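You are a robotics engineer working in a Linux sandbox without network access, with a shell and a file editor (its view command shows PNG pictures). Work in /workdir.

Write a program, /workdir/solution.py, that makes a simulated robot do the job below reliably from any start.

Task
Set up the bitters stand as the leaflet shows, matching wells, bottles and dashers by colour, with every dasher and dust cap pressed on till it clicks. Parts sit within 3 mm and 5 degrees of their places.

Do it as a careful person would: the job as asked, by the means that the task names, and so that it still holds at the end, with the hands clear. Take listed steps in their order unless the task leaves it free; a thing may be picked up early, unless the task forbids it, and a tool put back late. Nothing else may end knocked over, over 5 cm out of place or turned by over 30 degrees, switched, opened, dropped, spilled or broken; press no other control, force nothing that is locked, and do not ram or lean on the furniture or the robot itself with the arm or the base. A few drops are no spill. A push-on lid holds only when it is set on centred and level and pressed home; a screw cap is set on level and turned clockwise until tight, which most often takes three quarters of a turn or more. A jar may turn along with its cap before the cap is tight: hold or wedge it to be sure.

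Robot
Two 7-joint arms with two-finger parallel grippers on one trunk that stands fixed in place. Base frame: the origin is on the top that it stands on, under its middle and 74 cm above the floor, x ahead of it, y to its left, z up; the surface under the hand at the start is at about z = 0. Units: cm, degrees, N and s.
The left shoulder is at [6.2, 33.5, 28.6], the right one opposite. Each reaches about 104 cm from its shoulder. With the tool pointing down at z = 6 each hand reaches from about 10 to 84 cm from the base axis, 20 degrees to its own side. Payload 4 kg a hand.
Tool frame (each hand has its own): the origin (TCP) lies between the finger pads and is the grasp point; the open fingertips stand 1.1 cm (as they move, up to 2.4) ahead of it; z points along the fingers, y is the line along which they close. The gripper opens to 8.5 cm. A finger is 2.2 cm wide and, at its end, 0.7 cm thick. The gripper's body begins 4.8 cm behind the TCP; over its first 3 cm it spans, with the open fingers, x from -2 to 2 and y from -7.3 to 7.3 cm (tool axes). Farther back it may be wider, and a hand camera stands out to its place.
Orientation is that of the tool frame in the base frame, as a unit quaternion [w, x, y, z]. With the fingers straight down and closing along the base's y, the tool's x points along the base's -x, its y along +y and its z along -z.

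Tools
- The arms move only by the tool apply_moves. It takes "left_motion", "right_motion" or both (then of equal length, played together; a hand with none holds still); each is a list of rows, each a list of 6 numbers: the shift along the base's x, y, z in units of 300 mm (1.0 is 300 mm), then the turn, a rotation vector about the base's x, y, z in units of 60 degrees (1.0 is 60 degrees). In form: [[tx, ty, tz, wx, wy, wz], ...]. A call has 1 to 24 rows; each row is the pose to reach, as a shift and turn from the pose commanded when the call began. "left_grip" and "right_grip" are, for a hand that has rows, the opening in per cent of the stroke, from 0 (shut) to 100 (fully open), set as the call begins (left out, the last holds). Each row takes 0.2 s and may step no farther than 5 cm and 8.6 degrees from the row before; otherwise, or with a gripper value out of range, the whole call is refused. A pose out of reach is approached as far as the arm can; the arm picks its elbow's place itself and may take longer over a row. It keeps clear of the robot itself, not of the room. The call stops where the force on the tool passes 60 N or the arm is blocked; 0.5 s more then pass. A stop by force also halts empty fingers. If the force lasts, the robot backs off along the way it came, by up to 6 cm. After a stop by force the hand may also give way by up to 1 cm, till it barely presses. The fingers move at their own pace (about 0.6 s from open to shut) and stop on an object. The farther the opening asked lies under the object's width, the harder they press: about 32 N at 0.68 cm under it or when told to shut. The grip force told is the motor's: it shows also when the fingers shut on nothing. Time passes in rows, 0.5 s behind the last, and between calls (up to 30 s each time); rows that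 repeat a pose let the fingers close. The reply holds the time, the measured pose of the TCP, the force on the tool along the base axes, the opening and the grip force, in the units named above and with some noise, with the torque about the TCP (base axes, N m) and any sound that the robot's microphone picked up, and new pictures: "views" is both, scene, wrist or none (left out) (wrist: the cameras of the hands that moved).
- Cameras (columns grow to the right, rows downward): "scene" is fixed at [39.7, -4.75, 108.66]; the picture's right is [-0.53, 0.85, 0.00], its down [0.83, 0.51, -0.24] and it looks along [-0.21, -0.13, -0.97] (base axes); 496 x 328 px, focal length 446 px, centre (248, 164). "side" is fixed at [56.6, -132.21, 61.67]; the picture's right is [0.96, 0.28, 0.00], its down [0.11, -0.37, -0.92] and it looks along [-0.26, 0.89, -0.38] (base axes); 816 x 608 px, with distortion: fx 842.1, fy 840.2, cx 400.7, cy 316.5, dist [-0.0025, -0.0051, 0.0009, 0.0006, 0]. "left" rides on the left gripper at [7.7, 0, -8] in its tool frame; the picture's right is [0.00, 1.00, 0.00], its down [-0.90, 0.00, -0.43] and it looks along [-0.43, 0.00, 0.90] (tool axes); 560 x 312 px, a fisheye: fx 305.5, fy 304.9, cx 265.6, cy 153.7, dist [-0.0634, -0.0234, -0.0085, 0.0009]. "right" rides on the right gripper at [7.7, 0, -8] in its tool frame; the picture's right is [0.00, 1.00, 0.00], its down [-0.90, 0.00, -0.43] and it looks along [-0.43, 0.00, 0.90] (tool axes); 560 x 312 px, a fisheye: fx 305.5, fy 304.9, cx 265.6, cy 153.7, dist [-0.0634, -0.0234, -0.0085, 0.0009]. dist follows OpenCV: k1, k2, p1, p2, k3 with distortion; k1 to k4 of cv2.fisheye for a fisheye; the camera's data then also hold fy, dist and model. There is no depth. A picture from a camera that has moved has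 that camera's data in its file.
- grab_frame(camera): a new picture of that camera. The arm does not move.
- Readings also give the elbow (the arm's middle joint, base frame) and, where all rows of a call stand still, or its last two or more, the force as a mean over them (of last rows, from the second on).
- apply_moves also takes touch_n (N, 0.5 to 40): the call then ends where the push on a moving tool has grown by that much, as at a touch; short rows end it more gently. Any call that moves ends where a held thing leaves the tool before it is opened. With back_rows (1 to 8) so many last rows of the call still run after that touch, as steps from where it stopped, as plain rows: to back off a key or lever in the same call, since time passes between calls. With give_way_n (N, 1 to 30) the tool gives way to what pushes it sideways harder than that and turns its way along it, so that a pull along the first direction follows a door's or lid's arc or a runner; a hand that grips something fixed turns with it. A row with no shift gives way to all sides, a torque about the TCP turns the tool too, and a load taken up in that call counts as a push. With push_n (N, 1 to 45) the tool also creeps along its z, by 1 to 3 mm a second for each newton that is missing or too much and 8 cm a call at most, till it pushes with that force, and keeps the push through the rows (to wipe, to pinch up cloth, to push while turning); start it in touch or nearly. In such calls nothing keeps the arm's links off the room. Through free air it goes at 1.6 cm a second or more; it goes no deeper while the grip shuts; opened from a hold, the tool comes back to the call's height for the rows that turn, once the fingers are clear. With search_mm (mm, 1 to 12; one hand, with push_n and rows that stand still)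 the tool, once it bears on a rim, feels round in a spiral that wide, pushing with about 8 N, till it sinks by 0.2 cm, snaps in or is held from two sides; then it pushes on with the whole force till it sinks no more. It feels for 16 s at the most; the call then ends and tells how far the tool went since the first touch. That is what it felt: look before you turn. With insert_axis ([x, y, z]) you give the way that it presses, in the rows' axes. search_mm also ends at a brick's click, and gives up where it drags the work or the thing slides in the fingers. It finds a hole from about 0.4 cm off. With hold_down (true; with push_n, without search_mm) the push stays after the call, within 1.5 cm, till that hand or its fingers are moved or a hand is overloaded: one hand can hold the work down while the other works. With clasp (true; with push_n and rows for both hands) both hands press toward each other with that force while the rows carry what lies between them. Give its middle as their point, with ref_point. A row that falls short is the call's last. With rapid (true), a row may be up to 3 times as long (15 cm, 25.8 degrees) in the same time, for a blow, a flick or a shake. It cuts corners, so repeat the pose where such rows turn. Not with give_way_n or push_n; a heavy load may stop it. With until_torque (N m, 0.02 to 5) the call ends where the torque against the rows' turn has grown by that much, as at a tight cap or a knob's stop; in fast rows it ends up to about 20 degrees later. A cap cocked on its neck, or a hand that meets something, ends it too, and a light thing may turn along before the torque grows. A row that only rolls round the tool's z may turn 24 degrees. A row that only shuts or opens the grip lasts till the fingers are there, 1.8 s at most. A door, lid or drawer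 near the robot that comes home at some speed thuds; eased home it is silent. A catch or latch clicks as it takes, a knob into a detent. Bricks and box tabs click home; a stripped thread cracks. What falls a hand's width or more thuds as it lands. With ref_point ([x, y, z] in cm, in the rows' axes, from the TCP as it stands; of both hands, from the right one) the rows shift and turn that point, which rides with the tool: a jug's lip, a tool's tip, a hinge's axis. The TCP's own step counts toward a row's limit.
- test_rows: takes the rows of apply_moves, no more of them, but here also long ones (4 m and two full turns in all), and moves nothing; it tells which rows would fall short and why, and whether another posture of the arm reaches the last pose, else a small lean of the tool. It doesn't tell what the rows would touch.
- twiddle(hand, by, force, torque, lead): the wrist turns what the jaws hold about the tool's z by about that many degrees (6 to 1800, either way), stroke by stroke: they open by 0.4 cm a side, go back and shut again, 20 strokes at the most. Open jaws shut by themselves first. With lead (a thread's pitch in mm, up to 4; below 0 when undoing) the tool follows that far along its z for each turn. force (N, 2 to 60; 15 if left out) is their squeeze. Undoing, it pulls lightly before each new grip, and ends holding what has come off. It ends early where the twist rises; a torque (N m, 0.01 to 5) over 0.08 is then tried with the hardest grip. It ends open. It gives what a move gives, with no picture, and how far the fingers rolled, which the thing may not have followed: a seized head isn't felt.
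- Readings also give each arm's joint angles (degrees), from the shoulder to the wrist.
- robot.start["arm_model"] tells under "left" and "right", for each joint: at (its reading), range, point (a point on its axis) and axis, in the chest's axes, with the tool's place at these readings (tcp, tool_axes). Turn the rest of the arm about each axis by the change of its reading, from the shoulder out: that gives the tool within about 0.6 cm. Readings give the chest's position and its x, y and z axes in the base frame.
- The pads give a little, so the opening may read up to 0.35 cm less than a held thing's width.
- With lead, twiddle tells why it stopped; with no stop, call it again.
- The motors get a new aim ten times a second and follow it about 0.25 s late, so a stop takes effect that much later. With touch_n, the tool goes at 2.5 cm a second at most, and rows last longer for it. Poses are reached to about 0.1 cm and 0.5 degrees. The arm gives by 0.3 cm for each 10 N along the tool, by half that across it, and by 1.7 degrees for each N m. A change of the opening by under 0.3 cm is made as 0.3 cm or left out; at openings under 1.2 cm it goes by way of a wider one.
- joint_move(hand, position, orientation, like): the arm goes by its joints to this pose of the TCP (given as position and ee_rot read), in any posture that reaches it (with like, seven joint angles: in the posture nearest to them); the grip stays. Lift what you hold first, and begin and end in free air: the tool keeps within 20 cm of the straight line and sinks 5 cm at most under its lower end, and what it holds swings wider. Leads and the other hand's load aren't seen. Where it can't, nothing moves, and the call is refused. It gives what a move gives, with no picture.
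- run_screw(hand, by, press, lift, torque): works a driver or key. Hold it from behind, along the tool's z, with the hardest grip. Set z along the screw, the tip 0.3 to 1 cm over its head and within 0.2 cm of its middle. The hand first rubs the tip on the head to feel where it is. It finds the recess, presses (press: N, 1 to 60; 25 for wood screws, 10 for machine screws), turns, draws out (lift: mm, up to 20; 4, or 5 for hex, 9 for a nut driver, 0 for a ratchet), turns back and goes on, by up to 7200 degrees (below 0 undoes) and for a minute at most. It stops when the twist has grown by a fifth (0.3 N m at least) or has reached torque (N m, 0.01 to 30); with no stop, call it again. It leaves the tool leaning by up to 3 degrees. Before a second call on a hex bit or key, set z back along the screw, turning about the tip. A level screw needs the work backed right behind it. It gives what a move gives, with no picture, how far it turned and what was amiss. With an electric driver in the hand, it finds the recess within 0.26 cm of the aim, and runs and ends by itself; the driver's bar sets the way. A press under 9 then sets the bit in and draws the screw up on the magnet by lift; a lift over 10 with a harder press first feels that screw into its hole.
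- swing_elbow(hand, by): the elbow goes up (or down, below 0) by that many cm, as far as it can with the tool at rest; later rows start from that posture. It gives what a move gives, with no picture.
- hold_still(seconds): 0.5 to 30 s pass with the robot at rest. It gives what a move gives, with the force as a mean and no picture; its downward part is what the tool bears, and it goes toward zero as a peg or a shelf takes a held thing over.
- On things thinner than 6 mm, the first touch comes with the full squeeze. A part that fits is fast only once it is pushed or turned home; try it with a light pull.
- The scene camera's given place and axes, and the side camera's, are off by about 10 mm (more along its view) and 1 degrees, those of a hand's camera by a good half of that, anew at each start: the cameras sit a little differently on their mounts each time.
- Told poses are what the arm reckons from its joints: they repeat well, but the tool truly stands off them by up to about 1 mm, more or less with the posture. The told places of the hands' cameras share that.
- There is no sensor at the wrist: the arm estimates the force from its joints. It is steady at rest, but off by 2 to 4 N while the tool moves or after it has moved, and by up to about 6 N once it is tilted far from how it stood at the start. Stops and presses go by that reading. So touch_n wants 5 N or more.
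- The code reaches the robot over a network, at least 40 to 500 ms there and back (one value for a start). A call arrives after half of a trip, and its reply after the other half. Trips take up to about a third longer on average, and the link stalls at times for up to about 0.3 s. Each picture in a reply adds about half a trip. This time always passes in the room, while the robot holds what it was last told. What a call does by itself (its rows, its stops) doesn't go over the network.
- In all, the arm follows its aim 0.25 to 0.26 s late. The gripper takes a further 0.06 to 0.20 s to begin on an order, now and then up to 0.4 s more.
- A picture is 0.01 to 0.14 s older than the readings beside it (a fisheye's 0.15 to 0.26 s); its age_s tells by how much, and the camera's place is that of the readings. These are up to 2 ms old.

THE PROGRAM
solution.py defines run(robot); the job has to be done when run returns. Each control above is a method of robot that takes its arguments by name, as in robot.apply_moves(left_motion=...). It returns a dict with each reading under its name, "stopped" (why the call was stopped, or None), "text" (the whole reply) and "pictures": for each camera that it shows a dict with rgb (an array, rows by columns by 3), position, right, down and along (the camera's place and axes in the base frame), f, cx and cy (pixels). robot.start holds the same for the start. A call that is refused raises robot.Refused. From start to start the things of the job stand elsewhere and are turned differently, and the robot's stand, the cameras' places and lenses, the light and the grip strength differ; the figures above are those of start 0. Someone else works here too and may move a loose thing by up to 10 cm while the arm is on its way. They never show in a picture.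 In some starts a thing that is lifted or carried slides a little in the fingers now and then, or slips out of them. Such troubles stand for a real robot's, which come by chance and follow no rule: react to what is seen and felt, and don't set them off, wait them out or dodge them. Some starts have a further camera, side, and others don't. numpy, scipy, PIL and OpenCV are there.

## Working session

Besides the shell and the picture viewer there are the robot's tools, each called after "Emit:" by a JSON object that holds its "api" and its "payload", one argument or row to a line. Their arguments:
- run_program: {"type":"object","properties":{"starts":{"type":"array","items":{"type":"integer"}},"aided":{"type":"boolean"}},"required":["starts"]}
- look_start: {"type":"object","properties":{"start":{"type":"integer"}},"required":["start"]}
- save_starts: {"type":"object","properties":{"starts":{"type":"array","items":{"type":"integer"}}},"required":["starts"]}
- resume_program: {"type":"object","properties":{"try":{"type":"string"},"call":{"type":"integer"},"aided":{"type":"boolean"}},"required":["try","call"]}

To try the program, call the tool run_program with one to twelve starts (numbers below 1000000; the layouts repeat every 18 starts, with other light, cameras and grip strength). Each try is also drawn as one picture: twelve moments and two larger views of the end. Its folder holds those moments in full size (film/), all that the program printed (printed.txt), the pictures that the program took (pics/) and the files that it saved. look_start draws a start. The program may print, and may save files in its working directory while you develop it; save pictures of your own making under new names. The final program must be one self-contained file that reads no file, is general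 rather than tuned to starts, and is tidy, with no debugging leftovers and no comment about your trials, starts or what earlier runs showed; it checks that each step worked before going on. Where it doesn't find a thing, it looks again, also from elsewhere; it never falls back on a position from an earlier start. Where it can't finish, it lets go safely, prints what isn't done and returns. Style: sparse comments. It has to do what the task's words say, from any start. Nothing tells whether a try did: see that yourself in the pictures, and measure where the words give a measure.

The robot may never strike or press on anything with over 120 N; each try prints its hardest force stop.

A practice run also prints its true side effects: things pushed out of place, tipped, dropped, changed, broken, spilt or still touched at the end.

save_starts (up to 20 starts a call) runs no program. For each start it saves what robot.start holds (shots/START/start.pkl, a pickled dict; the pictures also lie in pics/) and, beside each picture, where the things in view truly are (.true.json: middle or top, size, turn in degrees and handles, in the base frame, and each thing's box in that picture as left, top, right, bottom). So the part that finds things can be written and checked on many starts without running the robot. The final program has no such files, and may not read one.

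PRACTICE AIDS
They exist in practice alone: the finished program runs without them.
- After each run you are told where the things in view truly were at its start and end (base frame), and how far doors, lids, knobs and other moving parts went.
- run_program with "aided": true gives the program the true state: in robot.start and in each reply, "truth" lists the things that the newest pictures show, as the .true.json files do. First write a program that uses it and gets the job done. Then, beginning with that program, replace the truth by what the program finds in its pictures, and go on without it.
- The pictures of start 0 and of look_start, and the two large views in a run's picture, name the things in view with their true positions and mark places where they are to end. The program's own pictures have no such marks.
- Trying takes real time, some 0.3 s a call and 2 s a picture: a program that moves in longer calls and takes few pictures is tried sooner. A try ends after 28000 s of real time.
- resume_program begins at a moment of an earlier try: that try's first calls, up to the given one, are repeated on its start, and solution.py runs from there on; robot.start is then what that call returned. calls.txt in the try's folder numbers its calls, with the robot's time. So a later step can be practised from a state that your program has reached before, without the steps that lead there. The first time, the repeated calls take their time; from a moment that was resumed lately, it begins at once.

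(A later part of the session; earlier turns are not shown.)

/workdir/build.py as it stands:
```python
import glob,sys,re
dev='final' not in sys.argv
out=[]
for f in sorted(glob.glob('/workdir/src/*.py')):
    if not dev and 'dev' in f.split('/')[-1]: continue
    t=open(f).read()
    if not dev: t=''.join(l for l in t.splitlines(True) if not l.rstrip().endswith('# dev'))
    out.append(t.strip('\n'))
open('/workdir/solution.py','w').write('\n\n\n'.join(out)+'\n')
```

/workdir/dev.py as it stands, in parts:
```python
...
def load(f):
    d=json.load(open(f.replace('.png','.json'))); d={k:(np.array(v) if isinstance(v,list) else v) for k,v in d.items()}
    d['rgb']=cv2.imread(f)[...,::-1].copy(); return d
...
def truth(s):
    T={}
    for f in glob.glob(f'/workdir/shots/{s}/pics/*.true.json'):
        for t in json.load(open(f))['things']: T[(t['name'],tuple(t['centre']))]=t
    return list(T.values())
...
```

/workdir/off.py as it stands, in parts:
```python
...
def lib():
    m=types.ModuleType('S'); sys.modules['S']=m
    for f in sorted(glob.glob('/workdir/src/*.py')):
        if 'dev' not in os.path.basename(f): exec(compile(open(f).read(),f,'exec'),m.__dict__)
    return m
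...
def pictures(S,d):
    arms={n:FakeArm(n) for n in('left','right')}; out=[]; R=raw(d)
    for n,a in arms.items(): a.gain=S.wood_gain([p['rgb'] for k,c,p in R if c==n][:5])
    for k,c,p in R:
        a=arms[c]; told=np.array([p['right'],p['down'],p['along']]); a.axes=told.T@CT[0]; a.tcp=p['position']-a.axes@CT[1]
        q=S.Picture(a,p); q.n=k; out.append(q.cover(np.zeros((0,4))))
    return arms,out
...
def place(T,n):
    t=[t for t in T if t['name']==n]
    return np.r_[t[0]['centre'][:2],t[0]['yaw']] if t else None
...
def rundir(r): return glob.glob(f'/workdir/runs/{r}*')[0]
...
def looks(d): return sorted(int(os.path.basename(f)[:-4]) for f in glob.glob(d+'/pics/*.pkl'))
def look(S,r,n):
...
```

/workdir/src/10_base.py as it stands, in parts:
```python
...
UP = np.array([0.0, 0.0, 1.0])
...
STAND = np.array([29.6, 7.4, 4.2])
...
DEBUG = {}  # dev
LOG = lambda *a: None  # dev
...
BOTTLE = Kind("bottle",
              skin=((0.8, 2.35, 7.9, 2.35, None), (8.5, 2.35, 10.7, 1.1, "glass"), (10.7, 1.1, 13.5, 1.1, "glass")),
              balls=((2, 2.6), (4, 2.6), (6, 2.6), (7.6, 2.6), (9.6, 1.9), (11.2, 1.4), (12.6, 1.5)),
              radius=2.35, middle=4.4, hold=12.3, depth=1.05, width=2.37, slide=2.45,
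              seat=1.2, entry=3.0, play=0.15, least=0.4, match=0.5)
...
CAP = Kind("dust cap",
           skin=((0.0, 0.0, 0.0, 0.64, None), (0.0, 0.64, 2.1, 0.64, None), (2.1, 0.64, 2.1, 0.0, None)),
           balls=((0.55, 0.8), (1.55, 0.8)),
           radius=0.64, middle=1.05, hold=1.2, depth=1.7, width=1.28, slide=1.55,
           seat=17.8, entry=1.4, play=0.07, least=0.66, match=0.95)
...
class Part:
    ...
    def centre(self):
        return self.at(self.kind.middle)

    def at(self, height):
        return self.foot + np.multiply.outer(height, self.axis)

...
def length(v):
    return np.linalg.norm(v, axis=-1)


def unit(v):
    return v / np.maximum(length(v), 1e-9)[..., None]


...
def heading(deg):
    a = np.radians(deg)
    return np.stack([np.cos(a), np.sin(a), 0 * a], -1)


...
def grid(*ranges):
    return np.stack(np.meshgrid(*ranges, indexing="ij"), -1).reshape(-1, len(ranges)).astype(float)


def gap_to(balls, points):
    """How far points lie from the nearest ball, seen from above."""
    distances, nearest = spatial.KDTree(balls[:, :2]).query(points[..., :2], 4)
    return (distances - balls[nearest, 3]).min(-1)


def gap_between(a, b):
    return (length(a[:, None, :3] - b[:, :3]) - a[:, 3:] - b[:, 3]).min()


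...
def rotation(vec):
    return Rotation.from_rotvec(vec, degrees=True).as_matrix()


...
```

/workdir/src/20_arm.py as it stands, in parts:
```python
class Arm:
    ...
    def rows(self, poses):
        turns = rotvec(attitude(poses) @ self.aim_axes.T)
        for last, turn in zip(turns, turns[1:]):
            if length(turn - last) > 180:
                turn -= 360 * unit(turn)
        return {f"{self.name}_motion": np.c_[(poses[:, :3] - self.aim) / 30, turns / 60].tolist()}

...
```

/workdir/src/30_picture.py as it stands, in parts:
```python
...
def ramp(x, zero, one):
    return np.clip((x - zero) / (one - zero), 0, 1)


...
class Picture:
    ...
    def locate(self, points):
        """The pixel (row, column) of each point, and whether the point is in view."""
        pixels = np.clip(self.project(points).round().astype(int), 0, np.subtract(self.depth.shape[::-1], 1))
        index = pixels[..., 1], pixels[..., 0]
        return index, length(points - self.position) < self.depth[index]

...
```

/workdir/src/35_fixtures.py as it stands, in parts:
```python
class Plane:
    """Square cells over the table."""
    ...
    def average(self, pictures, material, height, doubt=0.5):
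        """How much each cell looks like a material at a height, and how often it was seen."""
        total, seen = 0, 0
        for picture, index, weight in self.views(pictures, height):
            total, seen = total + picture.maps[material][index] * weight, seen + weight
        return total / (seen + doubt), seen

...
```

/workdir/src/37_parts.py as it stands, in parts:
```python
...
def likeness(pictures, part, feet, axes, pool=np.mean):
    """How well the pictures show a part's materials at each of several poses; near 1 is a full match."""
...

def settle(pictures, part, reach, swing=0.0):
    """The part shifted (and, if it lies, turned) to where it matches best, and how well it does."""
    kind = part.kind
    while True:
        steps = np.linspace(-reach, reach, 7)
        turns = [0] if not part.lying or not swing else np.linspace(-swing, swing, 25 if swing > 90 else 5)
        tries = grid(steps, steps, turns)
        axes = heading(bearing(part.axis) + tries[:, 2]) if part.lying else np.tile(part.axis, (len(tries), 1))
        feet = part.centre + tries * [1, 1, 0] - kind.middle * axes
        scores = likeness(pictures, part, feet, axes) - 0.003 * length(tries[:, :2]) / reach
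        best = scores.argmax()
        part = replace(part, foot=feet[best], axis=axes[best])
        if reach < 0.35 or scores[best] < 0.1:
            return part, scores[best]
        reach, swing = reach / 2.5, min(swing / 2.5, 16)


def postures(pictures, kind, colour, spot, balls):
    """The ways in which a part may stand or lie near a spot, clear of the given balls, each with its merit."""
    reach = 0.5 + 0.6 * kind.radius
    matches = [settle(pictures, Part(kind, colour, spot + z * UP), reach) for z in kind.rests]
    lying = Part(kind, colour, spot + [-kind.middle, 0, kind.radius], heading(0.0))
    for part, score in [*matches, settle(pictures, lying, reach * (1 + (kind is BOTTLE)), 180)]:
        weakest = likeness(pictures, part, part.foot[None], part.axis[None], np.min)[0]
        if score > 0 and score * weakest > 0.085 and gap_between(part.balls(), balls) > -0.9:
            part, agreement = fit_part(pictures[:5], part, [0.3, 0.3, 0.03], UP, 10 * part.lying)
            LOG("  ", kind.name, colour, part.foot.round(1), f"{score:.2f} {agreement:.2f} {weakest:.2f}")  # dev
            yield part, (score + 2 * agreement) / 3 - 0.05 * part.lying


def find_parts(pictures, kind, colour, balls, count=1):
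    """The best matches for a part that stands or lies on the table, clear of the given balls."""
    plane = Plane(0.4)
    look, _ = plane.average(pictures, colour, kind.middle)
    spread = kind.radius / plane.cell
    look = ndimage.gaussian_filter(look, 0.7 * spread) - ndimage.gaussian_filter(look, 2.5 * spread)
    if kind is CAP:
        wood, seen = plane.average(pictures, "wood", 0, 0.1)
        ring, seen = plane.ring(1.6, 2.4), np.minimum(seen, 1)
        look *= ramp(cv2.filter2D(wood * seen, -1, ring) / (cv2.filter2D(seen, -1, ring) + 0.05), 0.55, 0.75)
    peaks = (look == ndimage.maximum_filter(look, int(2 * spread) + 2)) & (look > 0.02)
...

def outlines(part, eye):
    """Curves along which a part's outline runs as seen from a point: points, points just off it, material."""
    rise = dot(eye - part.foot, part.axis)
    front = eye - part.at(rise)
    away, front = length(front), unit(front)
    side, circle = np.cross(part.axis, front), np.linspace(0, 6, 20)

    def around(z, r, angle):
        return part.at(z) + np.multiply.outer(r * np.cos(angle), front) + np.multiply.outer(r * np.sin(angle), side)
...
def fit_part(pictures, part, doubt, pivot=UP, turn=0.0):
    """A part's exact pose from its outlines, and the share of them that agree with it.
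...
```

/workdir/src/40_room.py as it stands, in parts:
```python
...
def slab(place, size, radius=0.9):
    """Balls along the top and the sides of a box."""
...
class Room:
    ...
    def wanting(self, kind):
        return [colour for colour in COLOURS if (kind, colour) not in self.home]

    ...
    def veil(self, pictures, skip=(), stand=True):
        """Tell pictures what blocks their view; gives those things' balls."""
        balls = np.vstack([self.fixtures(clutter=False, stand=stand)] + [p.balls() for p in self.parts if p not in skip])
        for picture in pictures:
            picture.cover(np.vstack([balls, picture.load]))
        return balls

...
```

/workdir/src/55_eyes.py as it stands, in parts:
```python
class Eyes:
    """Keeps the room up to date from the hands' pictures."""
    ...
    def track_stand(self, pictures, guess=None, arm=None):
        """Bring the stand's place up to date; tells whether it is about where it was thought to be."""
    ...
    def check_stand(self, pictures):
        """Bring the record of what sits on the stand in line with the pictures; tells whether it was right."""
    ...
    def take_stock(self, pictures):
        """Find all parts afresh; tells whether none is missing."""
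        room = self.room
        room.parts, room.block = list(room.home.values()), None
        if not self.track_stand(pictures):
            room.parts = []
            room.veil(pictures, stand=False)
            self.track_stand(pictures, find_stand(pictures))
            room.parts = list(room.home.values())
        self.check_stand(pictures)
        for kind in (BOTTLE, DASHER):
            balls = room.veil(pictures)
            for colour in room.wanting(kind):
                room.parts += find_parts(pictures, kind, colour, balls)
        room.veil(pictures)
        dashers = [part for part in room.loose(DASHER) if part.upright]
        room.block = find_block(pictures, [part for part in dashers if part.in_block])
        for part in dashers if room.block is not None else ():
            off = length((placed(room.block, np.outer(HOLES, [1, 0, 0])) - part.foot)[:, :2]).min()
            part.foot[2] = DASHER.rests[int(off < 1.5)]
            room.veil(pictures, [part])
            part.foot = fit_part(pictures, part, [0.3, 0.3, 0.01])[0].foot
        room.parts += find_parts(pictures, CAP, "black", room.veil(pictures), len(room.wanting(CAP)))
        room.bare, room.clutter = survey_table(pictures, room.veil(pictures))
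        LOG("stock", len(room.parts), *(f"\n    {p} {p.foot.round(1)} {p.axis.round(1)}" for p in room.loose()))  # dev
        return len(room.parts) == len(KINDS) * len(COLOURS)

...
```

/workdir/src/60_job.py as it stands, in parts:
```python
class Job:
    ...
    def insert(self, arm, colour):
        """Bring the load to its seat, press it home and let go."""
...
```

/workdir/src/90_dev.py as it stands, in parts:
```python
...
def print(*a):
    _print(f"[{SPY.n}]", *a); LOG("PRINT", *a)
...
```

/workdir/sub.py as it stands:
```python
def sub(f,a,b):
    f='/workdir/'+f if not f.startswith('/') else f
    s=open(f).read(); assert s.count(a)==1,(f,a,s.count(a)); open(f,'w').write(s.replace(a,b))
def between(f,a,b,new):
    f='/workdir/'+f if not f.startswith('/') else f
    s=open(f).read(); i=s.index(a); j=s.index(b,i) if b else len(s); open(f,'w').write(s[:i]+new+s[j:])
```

```bash
cd /workdir && cat src/90_dev.py src/95_dev_scenario.py scen/drops.py off.py; cat /tmp/c3.py /tmp/d1.py /tmp/t6.py /tmp/all6.sh
```

```text
import pickle, time, traceback, os, glob, copy
np.set_printoptions(precision=2, suppress=True, linewidth=200)
class Spy:
    def __init__(s, robot):
        s.r, s.n, s.t, s.Refused = robot, 0, 0.0, robot.Refused
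        s.start = robot.start
    def __getattr__(s, name):
        f = getattr(s.r, name)
        def call(**k):
            s.n += 1
            r = f(**k); s.t = r.get("t", s.t)
            odd = [l for l in r["text"].splitlines() if l.startswith("heard") or "leant" in l]
            if name == "apply_moves" and JOB.room.wall is not None:
                for a in JOB.arms:
                    d = JOB.room.wall[1] - np.dot(r[a.name + "_elbow"], JOB.room.wall[0])
                    if d < 3 and a.name + "_motion" in k: LOG("elbow near wall", a.name, r[a.name + "_elbow"], round(d, 1))
            if r.get("stopped") and "as much as was asked" not in r["stopped"]: odd.append(r["stopped"])
            if odd and name != "test_rows": LOG(name, *odd)
            if name == "test_rows" and "fall short" in r["text"]: LOG("test_rows", r["text"][:150].replace("\n", " "))
            return r
        return call
def LOG(*a):
    with open("log.txt", "a") as f: _print(f"[{SPY.n} {SPY.t:.0f}s]", *a, file=f)
_print = print
def print(*a):
    _print(f"[{SPY.n}]", *a); LOG("PRINT", *a)
def _state(job):
    r = job.room
    parts = [(p.kind.name, p.colour, p.foot, p.axis, next((c for (k, c), q in r.home.items() if q is p), None)) for p in r.parts]
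    return dict(stand=r.stand, block=r.block, leaflet=r.leaflet, wall=r.wall, clutter=r.clutter, tall=r.tall, bare=r.bare, parts=parts,
                arms=[(a.mount, a.gain) for a in job.arms], busy=job.busy and job.busy.name, model=SPY.start["arm_model"], t=SPY.t, n=SPY.n)
_step, _look, _run = Job.step, Eyes.look, run
def step(job, kind):
    pickle.dump(_state(job), open(f"state_{SPY.n:04d}.pkl", "wb")); t0 = time.process_time()
    _step(job, kind)
Job.step = step
def look(eyes, arm):
    p = _look(eyes, arm); pickle.dump((_state(JOB), arm.opening, arm.load and (arm.load.kind.name, arm.load.colour, arm.load.foot, arm.load.axis)), open(f"pics/{SPY.n:03d}.pkl" if os.path.isdir("pics") else f"look_{SPY.n:03d}.pkl", "wb"))
    return p
Eyes.look = look
_init = Job.__init__
def init(job, robot):
    global JOB; JOB = job; _init(job, robot)
Job.__init__ = init
def run(robot):
    global SPY; SPY = Spy(robot); t0 = time.time()
    if robot.start["t"] > 1:
        st = pickle.load(open(open("/workdir/resume.txt").read().strip(), "rb")); SPY.n = st["n"]
        SPY.start = dict(SPY.hold_still(seconds=0.5), arm_model=st["model"])
        _prepare = Job.prepare
        def prepare(job):
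            if job.calibrated: return _prepare(job)
            job.calibrated = True
            r = job.room; K = {k.name: k for k in KINDS}
            for k in "stand block leaflet wall clutter bare tall".split(): setattr(r, k, st.get(k, r.tall))
            for kind, colour, foot, axis, well in st["parts"]:
                r.parts.append(Part(K[kind], colour, foot, axis))
                if well: r.home[K[kind], well] = r.parts[-1]; r.pressed.add((K[kind], well))
            for a, (m, g) in zip(job.arms, st["arms"]):
                a.mount, a.gain = m, g
                if a.name == st["busy"]: job.busy = a
            r.settle_arms()
        Job.prepare = prepare
    try: _run(SPY)
    except Exception as e:
        print("CRASH", repr(e), [(f.name, f.lineno) for f in traceback.extract_tb(e.__traceback__)][-5:]); LOG(traceback.format_exc())
    print(f"end: home {len(JOB.room.home)}, sim {SPY.t:.0f}s real {time.time() - t0:.0f}s cpu {time.process_time():.0f}s")
def assemble(job):
    room = job.room
    rng = np.random.default_rng(int(SPY.start["pictures"]["left"]["rgb"].sum()))
    for part in room.loose(BOTTLE):
        colour = part.colour
        G = job.fittings(part, colour)
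        if not G: continue
        try: arm = job.pick(G)
        except Trouble as t: print(t); continue
        pose = job.planner.placing(arm, arm.load, room.seat(BOTTLE, colour))[0][0]
        way = heading(bearing(part.foot - room.well(colour)) + rng.uniform(-30, 30))
        job.travel(arm, shifted(pose, 17 * UP + 8 * way), floor=0)
        d = rng.uniform(0.5, 4.5)
        arm.move(shifted(pose, 17 * UP + (d + 0.5) * way))
        others = np.vstack([p.balls() for p in room.parts])
        low = gap_to(others, (room.well(colour) + d * way)[None])[0] > 2.8
        if low: arm.move(shifted(arm.pose, -rng.uniform(8.5, 10.5) * UP), 1.5)
        arm.load = None
        arm.send(np.array([shifted(arm.pose, -k * 0.25 * way) for k in (1, 2, 3, 4, 4)]), grip=4.5, pressing=True)
        arm.move(shifted(arm.pose, 8 * UP))
        r = job.eyes.robot.grab_frame(camera="scene")
        T = [t for t in r["truth"] if t["name"] == colour + " bitters bottle"]
        c = np.array(T[0]["centre"]) if T else np.zeros(3)
        rel = (c - room.well(colour)) @ np.array([heading(room.stand[2]), heading(room.stand[2] + 90), UP]).T
        print(colour, "d %.1f" % d, "low" if low else "high", rel.round(1), T and T[0].get("tilt"))
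        room.parts.append(Part(BOTTLE, colour, c - 6.75 * UP))
    pictures = []
    for _ in range(2):
        job.rounds += 1
        for arm in sorted(job.arms, key=lambda arm: arm is not job.busy):
            pictures += job.views(arm, [*job.over_table(arm), *job.over_stand(arm, [(0, 27, 90 + 70 * job.rounds)])])
    for a in job.arms: job.park(a)
    T = job.eyes.robot.grab_frame(camera="scene")["truth"]
    pickle.dump((T, len(pictures)), open("truth.pkl", "wb"))
    room.home = {(k, c): None for k in KINDS for c in COLOURS}; room.pressed = set(room.home)
Job.assemble = assemble
DROP = {}
_follow, _carry = Arm.follow, Job.carry
def carry(job, arm, poses, rise):
    if not DROP:
        rng = DROP["rng"] = np.random.default_rng(int(SPY.start["pictures"]["left"]["rgb"].sum()))
        for k in KINDS: DROP[k] = int(rng.integers(0, 4))
    k = arm.load.kind
    DROP["armed"] = rise > 4 and DROP[k] == 0
    DROP[k] -= rise > 4
    DROP["rows"] = int(DROP["rng"].integers(2, 24))
    pose = _carry(job, arm, poses, rise)
    if DROP["armed"]: let_go(arm)
    return pose
def let_go(arm):
    DROP["armed"] = False
    print("INJECT", arm.load, arm.carried().foot.round(1))
    load, arm.load = arm.load, None
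    arm.send(np.array([arm.pose] * 3), grip=load.width + 1.2, pressing=True)
    arm.load = load
    arm.send(np.array([arm.pose] * 4), grip=0, pressing=True)
def follow(arm, path, grip=None, **options):
    if DROP.get("armed") and arm.load:
        if len(path) > DROP["rows"]:
            _follow(arm, path[:DROP["rows"] + 1], grip, **options); let_go(arm)
        DROP["rows"] -= len(path)
    return _follow(arm, path, grip, **options)
Arm.follow, Job.carry = follow, carry
"offline helpers: recorded runs"
import sys, glob, pickle, os, importlib, types, time
import numpy as np, cv2
from dev import load, tile, save
np.set_printoptions(precision=2,suppress=True,linewidth=200)
def lib():
    m=types.ModuleType('S'); sys.modules['S']=m
    for f in sorted(glob.glob('/workdir/src/*.py')):
        if 'dev' not in os.path.basename(f): exec(compile(open(f).read(),f,'exec'),m.__dict__)
    return m
RUNS={int(d.split('start')[1]):d for d in glob.glob('/workdir/runs/01[456]_start*')}
def raw(d):
    fs=sorted(f for f in glob.glob(d+'/pics/*.png') if f.endswith(('left.png','right.png')))
    return [(int(os.path.basename(f).split('_')[0]),'left' if 'left' in os.path.basename(f) else 'right',load(f)) for f in fs]
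def things(d): return pickle.load(open(d+'/truth.pkl','rb'))
class FakeArm:
    def __init__(s,name): s.name=name; s.mount=np.zeros(6); s.gain=None; s.opening=8.5; s.load=None; s.shoulder=np.array([6.2,33.5 if name=='left' else -33.5,28.6])
_c,_s=np.cos(np.radians(25.3)),np.sin(np.radians(25.3))
def camtool():
    st=pickle.load(open('/workdir/shots/0/start.pkl','rb')); p=st['pictures']['right']
    from scipy.spatial.transform import Rotation as R
    A=R.from_quat(np.roll(st['right_ee_rot'],-1)).as_matrix()
    return np.array([p['right'],p['down'],p['along']])@A,(np.array(p['position'])-st['right_position'])@A
CT=camtool()
def pictures(S,d):
    arms={n:FakeArm(n) for n in('left','right')}; out=[]; R=raw(d)
    for n,a in arms.items(): a.gain=S.wood_gain([p['rgb'] for k,c,p in R if c==n][:5])
    for k,c,p in R:
        a=arms[c]; told=np.array([p['right'],p['down'],p['along']]); a.axes=told.T@CT[0]; a.tcp=p['position']-a.axes@CT[1]
        q=S.Picture(a,p); q.n=k; out.append(q.cover(np.zeros((0,4))))
    return arms,out
def true_parts(S,T):
    out=[]
    for t in T:
        n=t['name']; c=np.array(t['centre'],float)
        k=S.BOTTLE if 'bottle' in n else S.DASHER if 'dasher' in n else S.CAP if n=='dust cap' else None
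        if k is None: continue
        h={'bottle':13.5,'dasher':5.9,'dust cap':2.1}[k.name]/2
        ax=S.UP.copy() if t['tilt']<30 else S.heading(t['yaw']+90)
        p=S.Part(k,n.split()[0] if k is not S.CAP else 'black',c-h*ax,ax)
        if p.upright: p.foot[2]=t['foot_top_z'][0]
        if not any(q.kind is k and S.length(q.foot-p.foot)<.5 for q in out): out.append(p)
    return out
def place(T,n):
    t=[t for t in T if t['name']==n]
    return np.r_[t[0]['centre'][:2],t[0]['yaw']] if t else None
def calibrated(S,s):
    M=pickle.load(open('/workdir/mounts.pkl','rb')); arms,P=pictures(S,RUNS[s])
    for n,a in arms.items(): a.mount=M[s][n]
    return arms,P,things(RUNS[s])
def crop(p,c,r,size=140,marks=()):
    uv=p.project(np.array(c)); k=size/2/(r*305/np.linalg.norm(c-p.position))
    A=np.array([[k,0,size/2-k*uv[0]],[0,k,size/2-k*uv[1]]]); im=cv2.warpAffine(np.clip(p.rgb*1.2,0,255).astype('u1'),A,(size,size),flags=cv2.INTER_CUBIC)
    for pts,col in marks:
        for q in np.atleast_2d(pts): cv2.circle(im,tuple((A@[*q,1]*8).round().astype(int)),4,col,-1,cv2.LINE_AA,3)
    return im
def phase_a(P): return [p for a in {p.arm for p in P} for p in [q for q in P if q.arm is a][:5]]
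def rundir(r): return glob.glob(f'/workdir/runs/{r}*')[0]
def room_of(S,st,start=None):
    class R: pass
    r=R(); r.start=dict(pickle.load(open('/workdir/shots/0/start.pkl','rb')),arm_model=st['model']); arms=[S.Arm(r,n) for n in('left','right')]
    room=S.Room(arms); K={k.name:k for k in S.KINDS}
    for k in "stand block leaflet wall clutter bare tall".split(): setattr(room,k,st.get(k,room.tall))
    for kind,colour,foot,axis,well in st['parts']:
        room.parts.append(S.Part(K[kind],colour,foot,axis))
        if well: room.home[K[kind],well]=room.parts[-1]
    for a,(m,g) in zip(arms,st['arms']): a.mount,a.gain=m,g
    if room.wall is not None: room.settle_arms()
    return room,arms
def looks(d): return sorted(int(os.path.basename(f)[:-4]) for f in glob.glob(d+'/pics/*.pkl'))
def look(S,r,n):
    "picture and room at look n of run r"
    d=rundir(r); k=looks(d).index(n)
    fs=sorted((f for f in glob.glob(d+'/pics/*.png') if not os.path.basename(f).startswith('000')),key=lambda f:int(os.path.basename(f).split('_')[0]))
    p=load(fs[k]); name='left' if 'left' in os.path.basename(fs[k]) else 'right'
    st,opening,ld=pickle.load(open(f'{d}/pics/{n:03d}.pkl','rb')); room,arms=room_of(S,st)
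    a=FakeArm(name); a.mount,a.gain=st['arms'][name=='right']; a.opening=opening
    told=np.array([p['right'],p['down'],p['along']]); a.axes=told.T@CT[0]; a.tcp=p['position']-a.axes@CT[1]
    if ld:
        a.load=S.Part({k.name:k for k in S.KINDS}[ld[0]],*ld[1:]); a.carried=lambda:S.replace(a.load,foot=a.tcp+a.axes@a.load.foot,axis=a.axes@a.load.axis)
    return S.Picture(a,p),room
def setpose(S,arm,pose):
    from scipy.spatial.transform import Rotation as R
    arm.pose=arm.unwound(pose); arm.reply=dict(arm.reply); arm.reply[arm.name+'_position']=arm.pose[:3]; arm.reply[arm.name+'_elbow']=arm.elbow(arm.pose)
    arm.reply[arm.name+'_ee_rot']=np.roll(R.from_matrix(S.attitude(arm.pose)).as_quat(),1); arm.can_follow=lambda p:True
def state_before(r,n):
    f=[f for f in sorted(glob.glob(rundir(r)+'/state_*.pkl')) if int(f[-8:-4])<=n][-1]; return pickle.load(open(f,'rb'))
from off import *
from scipy import ndimage
S=lib()
def survey(r):
    d=rundir(r); n0=int(sorted(glob.glob(d+'/state_*.pkl'))[0][-8:-4]); st=state_before(r,n0)
    P=[look(S,r,n)[0] for n in looks(d) if n<=n0]
    for p in P: p.arm.mount,p.arm.gain=st['arms'][p.arm.name=='right']
    room,arms=room_of(S,st); return P,room
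if __name__=='__main__':
  ims=[]
  for s in (36,38,41,44,46,48,50,53):
    P,room=survey(f'028_start{s}'); balls=room.veil(P)
    pl=S.Plane(1.0,(-10,100),(-100,100))
    wood,seen=pl.average(P,'wood',0,0.1); paper,_=pl.average(P,'paper',0,0.1)
    im=(np.stack([wood,paper,np.minimum(seen,1)*0.6],-1)*255).astype('u1')[::-1,::-1]
    im=cv2.resize(im,None,fx=3,fy=3,interpolation=cv2.INTER_NEAREST); cv2.putText(im,f'{s%18} {len(P)}',(3,15),0,.6,(255,255,0),2)
    ims.append(im)
  save(tile(ims,2))
from off import *
import sys
S=lib()
def near(r,n0,n1,c,rad,k=6):
    out=[]
    for n in looks(rundir(r)):
        if n0<=n<=n1:
            p,room=look(S,r,n); p.cover(np.zeros((0,4)))
            if p.locate(np.array(c))[1]:
                im=crop(p,c,rad,180); cv2.putText(im,str(n),(2,12),0,.45,(255,255,0),1); out.append((S.length(p.position-c),im))
    out.sort(key=lambda t:t[0]); out=[o[1] for o in out[:k]]
    return out+[np.zeros((180,180,3),'u1')]*(k-len(out))
if __name__=='__main__':
    save(tile(near('031_start59',180,312,[38.4,4.4,9],11)+near('031_start66',580,870,[34.2,-16.8,5.3],6)+near('031_start68',311,506,[4.9,2.1,1.4],9),6))
import sys; sys.path.insert(0,'/workdir')
from off import *
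import io,contextlib
S=lib()
starts=[int(a) for a in sys.argv[1:]] or sorted(RUNS)
E=[]; M=[]
S.LOG=lambda *a: M.append(a)
for s in starts:
    arms,P,T=calibrated(S,s); TP=true_parts(S,T)
    room=S.Room(list(arms.values())); room.stand=place(T,'bitters stand'); room.leaflet=place(T,'leaflet')
    def cover():
        balls=np.vstack([room.fixtures()]+[p.balls() for p in room.parts]+[S.chain(a.shoulder*[1,1,0],a.shoulder,5.6) for a in room.arms])
        for p in P: p.cover(balls)
        return balls
    t0=time.time(); o=io.StringIO(); msg=[]
    with contextlib.redirect_stdout(o):
        for kind in (S.BOTTLE,S.DASHER,S.CAP):
            if kind is S.CAP:
                room.block=S.find_block(P,[p for p in room.parts if p.kind is S.DASHER and p.upright and p.foot[2]>.3])
                B=place(T,'drying block'); msg.append('block %s'%(None if room.block is None else ((room.block-B+90)%180-90).round(1)))
            balls=cover()
            for c in (S.COLOURS if kind is not S.CAP else ['black']):
                found=S.find_parts(P,kind,c,balls,4 if kind is S.CAP else 1)
                room.parts+=found
    for q in TP:
        c=[p for p in room.parts if p.kind is q.kind and p.colour==q.colour]
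        if not c: msg.append(f'MISSING {q}'); continue
        p=min(c,key=lambda p:S.length(p.at(p.kind.middle)-q.at(q.kind.middle))); e=S.length(p.at(p.kind.middle)-q.at(q.kind.middle)); a=np.degrees(np.arccos(min(1,abs(p.axis@q.axis))))
        if p.axis@q.axis<-.5: q.foot,q.axis=q.at(5.9),-q.axis; e=S.length(p.centre-q.centre)
        if abs(p.foot[2]-q.foot[2])>.25: msg.append(f'{q} z {p.foot[2]:.2f} for {q.foot[2]}')
        if e>0.4 or a>5: msg.append(f'{q} {q.foot.round(1)} err {e:.2f} {a:.0f}')
    mer={}; best={}
    for a in M:
        if a[0]=='  ':
            ok=min((S.length(q.foot[:2]-a[3][:2]),i) for i,q in enumerate(TP) if q.kind.name==a[1] and q.colour==a[2])
            sc,ag,w=map(float,a[4].split()); m=(sc+2*ag)/3
            if ok[0]<1.2: best[ok[1]]=max(best.get(ok[1],(0,)),(m,a[1][:3]))
            elif ok[0]>4: mer.setdefault((a[1][:3],False),[]).append(m)
    for m,k in best.values(): mer.setdefault((k,True),[]).append(m)
    if len(starts)<5: [print(a[1:]) for a in M if a[0]=="  "]; print([(str(q),q.foot) for q in TP if q.kind is S.DASHER])
    M.clear(); msg.append(' '.join(f"{k}{'+' if ok else '-'}{(min if ok else max)(v):.2f}" for (k,ok),v in sorted(mer.items())))
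    e=S.Eyes(None,room); [e.shows(P,S.Part(S.BOTTLE,c,room.seat(S.BOTTLE,c))) for c in S.COLOURS]; msg.append('empty %.2f'%max(a[2]+a[3] for a in M)); M.clear()
    print(s,'t %.0f'%(time.time()-t0),len(TP),len(room.parts),'; '.join(msg))
    open(f'/tmp/log{s}','w').write(o.getvalue())

(timeout 570 /workdir/py /tmp/t6.py 18 19 20 21 22 23 24 25 26 > /tmp/o1 2>&1 &  timeout 570 /workdir/py /tmp/t6.py 27 28 29 30 31 32 33 34 35 > /tmp/o2 2>&1; wait); cat /tmp/o1 /tmp/o2 | cut -c1-220
```

```bash
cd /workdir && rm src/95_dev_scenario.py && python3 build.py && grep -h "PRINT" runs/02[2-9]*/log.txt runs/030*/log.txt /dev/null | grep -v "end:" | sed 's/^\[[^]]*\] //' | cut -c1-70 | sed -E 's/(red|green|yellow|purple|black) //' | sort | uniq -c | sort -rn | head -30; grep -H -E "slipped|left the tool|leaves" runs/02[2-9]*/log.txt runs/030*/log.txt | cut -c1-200
```

```text
     36 PRINT Not done: the dust cap for the well.
     33 PRINT Not done: the dasher for the well.
     32 PRINT Not done: the bottle for the well.
      6 PRINT Setback: the bottle is no longer where it was.
      5 PRINT Setback: the right arm did not get there: it fell short.
      4 PRINT Setback: the fingers did not close on the dust cap.
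      4 PRINT Setback: no dasher is within reach.
      3 PRINT Setback: the spot for the dasher is not free.
      3 PRINT Setback: the dust cap is no longer where it was.
      3 PRINT Setback: the dasher is not between the fingers.
      2 PRINT The dasher was pressed firmly, but no click was heard.
      2 PRINT Setback: there is no way to carry the dasher.
      2 PRINT Setback: there is no way to carry the bottle.
      2 PRINT Setback: the fingers did not close on the dasher.
      2 PRINT Setback: the bottle slipped out of the fingers.
      2 PRINT Setback: no dust cap is within reach.
      2 PRINT CRASH NoWay('no free way for the right arm') [('views', 1240), (
      1 PRINT the left arm did not get there: None
      1 PRINT reversed
      1 PRINT other posture
      1 PRINT [ 17.81 -32.99  10.44 180.05 -15.06] [ 17.75 -32.72   9.62] [ 0.
      1 PRINT [ 16.51 -32.99   5.61 180.05 -15.06] [ 16.51 -32.99   5.61] [ 0.
      1 PRINT Setback: the right arm did not get there: stopped in row 4 (righ
      1 PRINT Setback: the right arm did not get there: stopped in row 2 (righ
      1 PRINT Setback: the right arm did not get there: stopped in row 1 (righ
      1 PRINT Setback: the dust cap did not come to rest.
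      1 PRINT Setback: the dasher is not where it belongs.
      1 PRINT Setback: the dasher is no longer where it was.
      1 PRINT Setback: the bottle is not where it belongs.
      1 PRINT No click was heard from the dust cap.
runs/022_start50/log.txt:[237 411s] apply_moves stopped in row 1 (right hand): the held thing left the tool; the commanded pose is now the measured one
runs/022_start50/log.txt:[237 411s] PRINT Setback: the right arm did not get there: stopped in row 1 (right hand): the held thing left the tool; the commanded pose is now the measured one.
runs/022_start50/log.txt:<run_path>.Trouble: the right arm did not get there: stopped in row 1 (right hand): the held thing left the tool; the commanded pose is now the measured one
runs/028_start53/log.txt:[204 310s] apply_moves stopped in row 6 (left hand): the held thing left the tool; the commanded pose is now the measured one
runs/028_start53/log.txt:[204 310s] PRINT Setback: the green bottle slipped out of the fingers.
runs/030_start65/log.txt:[203 342s] apply_moves stopped in row 13 (left hand): the held thing left the tool; the commanded pose is now the measured one
runs/030_start65/log.txt:[203 342s] PRINT Setback: the yellow bottle slipped out of the fingers.
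```

```bash
cd /workdir && cat > /tmp/e1.py <<'E'
from off import *
S=lib()
def data(s):
    r=f'032_start{s}'; d=rundir(r); T,k=pickle.load(open(d+'/truth.pkl','rb'))
    L=[look(S,r,n) for n in looks(d)[-k:]]
    return [l[0] for l in L],L[-1][1],T
if __name__=='__main__':
  for s in (55,56,57,59,62,66,67,68):
    d=rundir(f'032_start{s}'); T,k=pickle.load(open(d+'/truth.pkl','rb'))
    st=place(T,'bitters stand'); A=np.array([S.heading(st[2]),S.heading(st[2]+90),S.UP])
    print(s,k,st,len(T))
    for t in T:
        if 'bottle' in t['name']: print('   ',t['name'][:6],(A@(np.array(t['centre'])-[*st[:2],0])).round(1),'tilt',t['tilt'],'yaw',round((t['yaw']-st[2])%180),t.get('foot_top_z'))
  print(T[0])
E
./py /tmp/e1.py
```

```text
55 18 [ 36.3   3.6 -88. ] 13
    red bi [ -8.8 -12.8   2.4] tilt 90 yaw 178 [-0.8, 5.5]
    green  [-6.6 -0.9 11. ] tilt 0 yaw 90 [4.2, 17.7]
    yellow [ 3.8 12.2  2.4] tilt 90 yaw 95 [-0.2, 5.0]
    purple [ 24.4 -10.7   2.3] tilt 90 yaw 124 [-0.7, 5.2]
56 18 [39.9 -2.1 90. ] 13
    red bi [-23.   11.2   2.4] tilt 90 yaw 108 [-0.9, 5.6]
    green  [ 1.1 -0.6 11. ] tilt 0 yaw 48 [4.2, 17.7]
    yellow [22.5 25.1  6.8] tilt 0 yaw 153 [0.0, 13.5]
    purple [11.9 -4.7  6.9] tilt 79 yaw 160 [2.8, 11.1]
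57 18 [ 32.   -3.2 -88. ] 13
    red bi [-10.2   9.    4. ] tilt 117 yaw 162 [-2.0, 10.0]
    green  [-7.  -1.4 11. ] tilt 0 yaw 9 [4.2, 17.7]
    yellow [-0.3 -0.2 11. ] tilt 0 yaw 101 [4.2, 17.7]
    purple [ 7.9  0.4 11. ] tilt 0 yaw 44 [4.2, 17.7]
59 18 [ 39.4   5.3 -88. ] 13
    red bi [-12.1   7.8   2.4] tilt 90 yaw 93 [-0.8, 5.5]
    green  [3.6 2.1 6.5] tilt 91 yaw 76 [3.6, 9.4]
    yellow [ 0.8 -2.9 11. ] tilt 0 yaw 35 [4.2, 17.7]
    purple [14.8 -6.7  2.4] tilt 90 yaw 84 [-0.9, 5.6]
62 18 [  36.4   -9.4 -102. ] 13
    red bi [-12.9  -1.8  11. ] tilt 0 yaw 21 [4.2, 17.7]
    green  [-7.4 -1.8 11. ] tilt 0 yaw 102 [4.2, 17.7]
    yellow [ 1.4 -0.2 11. ] tilt 0 yaw 117 [4.2, 17.7]
    purple [ 6.5 -1.2 11. ] tilt 0 yaw 60 [4.2, 17.7]
66 18 [ 36.  -15.6 -84. ] 13
    red bi [-10.1   6.7   5.2] tilt 117 yaw 160 [-0.2, 10.6]
    green  [2.  0.7 6.5] tilt 90 yaw 91 [3.6, 9.4]
    yellow [  8.1 -11.6   2.8] tilt 86 yaw 13 [-1.0, 6.6]
    purple [ 15.7 -13.4   2.8] tilt 85 yaw 8 [-0.5, 6.2]
67 18 [ 41.    3.8 -92. ] 13
    red bi [-12.7  -3.1  11. ] tilt 0 yaw 2 [4.2, 17.7]
    green  [ 1.9 -0.2  6.5] tilt 90 yaw 79 [3.1, 9.8]
    yellow [ -1.4 -11.9   2.4] tilt 90 yaw 179 [-0.6, 5.3]
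    purple [25.2  4.5  2.4] tilt 90 yaw 52 [-0.8, 5.6]
68 18 [32.  11.8 89. ] 13
    red bi [-9.9 -6.5  2.3] tilt 90 yaw 93 [-0.6, 5.2]
    green  [-8.4  2.5  6.5] tilt 89 yaw 70 [3.5, 9.5]
    yellow [ 8.3  0.4 11. ] tilt 0 yaw 35 [4.2, 17.7]
    purple [10.9 19.4  6.8] tilt 0 yaw 46 [0.0, 13.5]
{'name': 'bitters stand', 'centre': [32.0, 11.8, 2.1], 'size': [29.6, 7.4, 4.2], 'yaw': 89.0, 'tilt': 0, 'foot_top_z': [0.0, 4.2]}
```

```bash
cd /workdir && git status 2>/dev/null | head -2; cp -r src src_ctx6 && cat sub.py && cat > /tmp/ed1.py <<'E'
from sub import *
f='src/37_parts.py'
between(f,'def settle(pictures','def outlines(part, eye)','''def settle(pictures, part, reach, swing=0.0):
    """The part shifted (and, if it lies, turned) to where it matches best, and how well it does."""
    kind = part.kind
    while True:
        steps = np.linspace(-reach, reach, 7)
        turns = [0] if not part.lying or not swing else np.linspace(-swing, swing, 25 if swing > 90 else 5)
        tries = grid(steps, steps, turns)
        axes = rotation(tries * UP) @ part.axis
        feet = part.centre + tries * [1, 1, 0] - kind.middle * axes
        scores = likeness(pictures, part, feet, axes) - 0.003 * length(tries[:, :2]) / reach
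        best = scores.argmax()
        part = replace(part, foot=feet[best], axis=axes[best])
        if reach < 0.35 or scores[best] < 0.1:
            return part, scores[best]
        reach, swing = reach / 2.5, min(swing / 2.5, 16)


def tumble(pictures, part):
    """The part shifted and turned every way to where it matches best, and how well it does."""
    random, kind = np.random.default_rng(0), part.kind
    centres, axes = part.centre[None], np.zeros((1, 3))
    for spread in 0.6 ** np.arange(7):
        noise = spread * random.normal(size=(2, 1200 // len(axes), len(axes), 3))
        centres, axes = np.vstack(centres + kind.radius * noise[0]), np.vstack(unit(axes + 0.5 * noise[1]))
        scores = likeness(pictures, part, centres - kind.middle * axes, axes)
        centres, axes = (rows[np.argsort(-scores)[:20]] for rows in (centres, axes))
    return replace(part, foot=centres[0] - kind.middle * axes[0], axis=axes[0]), scores.max()


def postures(pictures, kind, colour, spot, balls, leaning=False):
    """The ways in which a part may stand, lie or lean near a spot, clear of the given balls, each with its merit."""
    reach = 0.5 + 0.6 * kind.radius
    matches = [settle(pictures, Part(kind, colour, spot + z * UP), reach) for z in kind.rests]
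    lying = Part(kind, colour, spot + [-kind.middle, 0, kind.radius], heading(0.0))
    matches.append(settle(pictures, lying, reach * (1 + (kind is BOTTLE)), 180))
    for part, score, free in [(*match, False) for match in matches] + [(*tumble(pictures, lying), True)] * leaning:
        weakest = likeness(pictures, part, part.foot[None], part.axis[None], np.min)[0]
        if score > 0 and score * weakest > 0.085 and gap_between(part.balls(), balls) > -0.9:
            if free:
                part = fit_part(pictures[:5], part, [0.3, 0.3, 0.3], unit(np.cross(UP, part.axis)), 10)[0]
            part, agreement = fit_part(pictures[:5], part, [0.3, 0.3, 0.03], UP, 10 * part.lying)
            LOG("  ", kind.name, colour, part.foot.round(1), f"{score:.2f} {agreement:.2f} {weakest:.2f}", part.axis.round(2), free)  # dev
            yield part, (score + 2 * agreement) / 3 - 0.05 * part.lying - 0.05 * free


def blobs(pictures, kind, colour, ground):
    """Spots at a height over which a part's colour shows, the clearest first."""
    plane = Plane(0.4)
    look, _ = plane.average(pictures, colour, ground + (kind.radius if ground else kind.middle))
    spread = kind.radius / plane.cell
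    look = ndimage.gaussian_filter(look, 0.7 * spread) - ndimage.gaussian_filter(look, 2.5 * spread)
    if kind is CAP and not ground:
        wood, seen = plane.average(pictures, "wood", 0, 0.1)
        ring, seen = plane.ring(1.6, 2.4), np.minimum(seen, 1)
        look *= ramp(cv2.filter2D(wood * seen, -1, ring) / (cv2.filter2D(seen, -1, ring) + 0.05), 0.55, 0.75)
    peaks = (look == ndimage.maximum_filter(look, int(2 * spread) + 2)) & (look > 0.02)
    return plane.points[peaks][np.argsort(-look[peaks])] + ground * UP


def find_parts(pictures, kind, colour, balls, stand, count=1):
    """The best matches for a part, clear of the given balls: on the table, or else fallen onto the stand."""
    found = []
    for ground in (0.0, STAND[2]):
        spots = blobs(pictures, kind, colour, ground)
        if ground:
            spots = spots[gap_to(slab(stand, STAND), spots) < kind.height - 2]
        else:
            spots = spots[gap_to(balls[balls[:, 2] - balls[:, 3] < 4], spots) > 0]
        for spot in spots[:2 * count + 3]:
            near = sorted((p for p in pictures if p.locate(spot + kind.middle * UP)[1]),
                          key=lambda p: length(p.position - spot))[:8]
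            if near:
                found += postures(near, kind, colour, spot, balls, ground > 0 and kind is not CAP)
        chosen = {}
        for part, merit in sorted(found, key=lambda match: -match[1]):
            if merit > kind.least and all(length(part.centre - p.centre) > 1.2 for p in chosen):
                chosen[part] = merit
        if sum(merit > DEBUG.get("sure", 0.66) for merit in chosen.values()) >= count:
            break
    return list(chosen)[:count]


''')
f='src/55_eyes.py'
sub(f,'find_parts(pictures, kind, colour, balls)','find_parts(pictures, kind, colour, balls, room.stand)')
sub(f,'room.veil(pictures), len(room.wanting(CAP)))','room.veil(pictures), room.stand, len(room.wanting(CAP)))')
E
./py /tmp/ed1.py; sed -n '/def settle/,+3p;/def outlines/,+2p' src/37_parts.py
cat > /tmp/e2.py <<'E'
import sys; sys.path.insert(0,'/tmp')
from e1 import *
S.DEBUG['sure']=2
M=[]; S.LOG=lambda *a: M.append(a)
for s in map(int,sys.argv[1:]):
    P,room,T=data(s); room.parts=[]; room.block=None; e=S.Eyes(None,room); M.clear()
    ok=e.track_stand(P); e.check_stand(P); print(s,'stand',ok,room.stand,place(T,'bitters stand'),[(str(a[1]),a[2:]) for a in M if a[0]=='check' and a[2]+a[3]>.25],len(room.home))
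    balls=room.veil(P)
    for c in S.COLOURS:
        M.clear(); t0=time.time()
        F=S.find_parts(P,S.BOTTLE,c,balls,room.stand)
        t=[t for t in T if t['name']==c+' bitters bottle'][0]
        print(' ',c,'true',t['centre'],t['tilt'],'found',[((p.at(6.75)-t['centre']).round(1),round(np.degrees(np.arccos(p.axis[2])))) for p in F],'%.0fs'%(time.time()-t0))
        L=[]
        for a in M:
            sc,ag,w=map(float,a[4].split()); m=(sc+2*ag)/3-.05*(abs(a[5][2])<.9)-.05*a[6]
            L.append((round(m,2),'F' if a[6] else '',round(float(S.length(a[3]+6.75*a[5]-t['centre'])),1)))
        print('       ',' '.join(f'{m}{f}/{d}' for m,f,d in sorted(L,reverse=True)[:7]))
E
(./py /tmp/e2.py 55 56 57 59 > /tmp/o1 2>&1 & ./py /tmp/e2.py 62 66 67 68 > /tmp/o2 2>&1; wait); cat /tmp/o1 /tmp/o2 | sed 's/np.float64//g; s/array//g' | cut -c1-200
```

```text
def sub(f,a,b):
    f='/workdir/'+f if not f.startswith('/') else f
    s=open(f).read(); assert s.count(a)==1,(f,a,s.count(a)); open(f,'w').write(s.replace(a,b))
def between(f,a,b,new):
    f='/workdir/'+f if not f.startswith('/') else f
    s=open(f).read(); i=s.index(a); j=s.index(b,i) if b else len(s); open(f,'w').write(s[:i]+new+s[j:])
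def settle(pictures, part, reach, swing=0.0):
    """The part shifted (and, if it lies, turned) to where it matches best, and how well it does."""
    kind = part.kind
    while True:
def outlines(part, eye):
    """Curves along which a part's outline runs as seen from a point: points, points just off it, material."""
    rise = dot(eye - part.foot, part.axis)
Traceback (most recent call last):
  File "/tmp/e2.py", line 7, in <module>
    ok=e.track_stand(P); e.check_stand(P); print(s,'stand',ok,room.stand,place(T,'bitters stand'),[(str(a[1]),a[2:]) for a in M if a[0]=='check' and a[2]+a[3]>.25],len(room.home))
  File "/workdir/src/55_eyes.py", line 24, in track_stand
    room.veil(pictures, stand=False)
    ~~~~~~~~~^^^^^^^^^^^^^^^^^^^^^^^
  File "/workdir/src/40_room.py", line 99, in veil
    picture.cover(np.vstack([balls, picture.load]))
    ~~~~~~~~~~~~~^^^^^^^^^^^^^^^^^^^^^^^^^^^^^^^^^^
  File "/workdir/src/30_picture.py", line 73, in cover
    distances, pixels = length(balls[:, :3] - self.position), self.project(balls[:, :3])
                                                              ~~~~~~~~~~~~^^^^^^^^^^^^^^
  File "/workdir/src/30_picture.py", line 65, in project
    scale = angle * np.polyval([*data["dist"][::-1], 1], angle ** 2) / aside
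                                 ~~~~^^^^^^^^
KeyError: 'dist'
Traceback (most recent call last):
  File "/tmp/e2.py", line 7, in <module>
    ok=e.track_stand(P); e.check_stand(P); print(s,'stand',ok,room.stand,place(T,'bitters stand'),[(str(a[1]),a[2:]) for a in M if a[0]=='check' and a[2]+a[3]>.25],len(room.home))
  File "/workdir/src/55_eyes.py", line 24, in track_stand
    room.veil(pictures, stand=False)
    ~~~~~~~~~^^^^^^^^^^^^^^^^^^^^^^^
  File "/workdir/src/40_room.py", line 99, in veil
    picture.cover(np.vstack([balls, picture.load]))
    ~~~~~~~~~~~~~^^^^^^^^^^^^^^^^^^^^^^^^^^^^^^^^^^
  File "/workdir/src/30_picture.py", line 73, in cover
    distances, pixels = length(balls[:, :3] - self.position), self.project(balls[:, :3])
                                                              ~~~~~~~~~~~~^^^^^^^^^^^^^^
  File "/workdir/src/30_picture.py", line 65, in project
    scale = angle * np.polyval([*data["dist"][::-1], 1], angle ** 2) / aside
                                 ~~~~^^^^^^^^
KeyError: 'dist'
```

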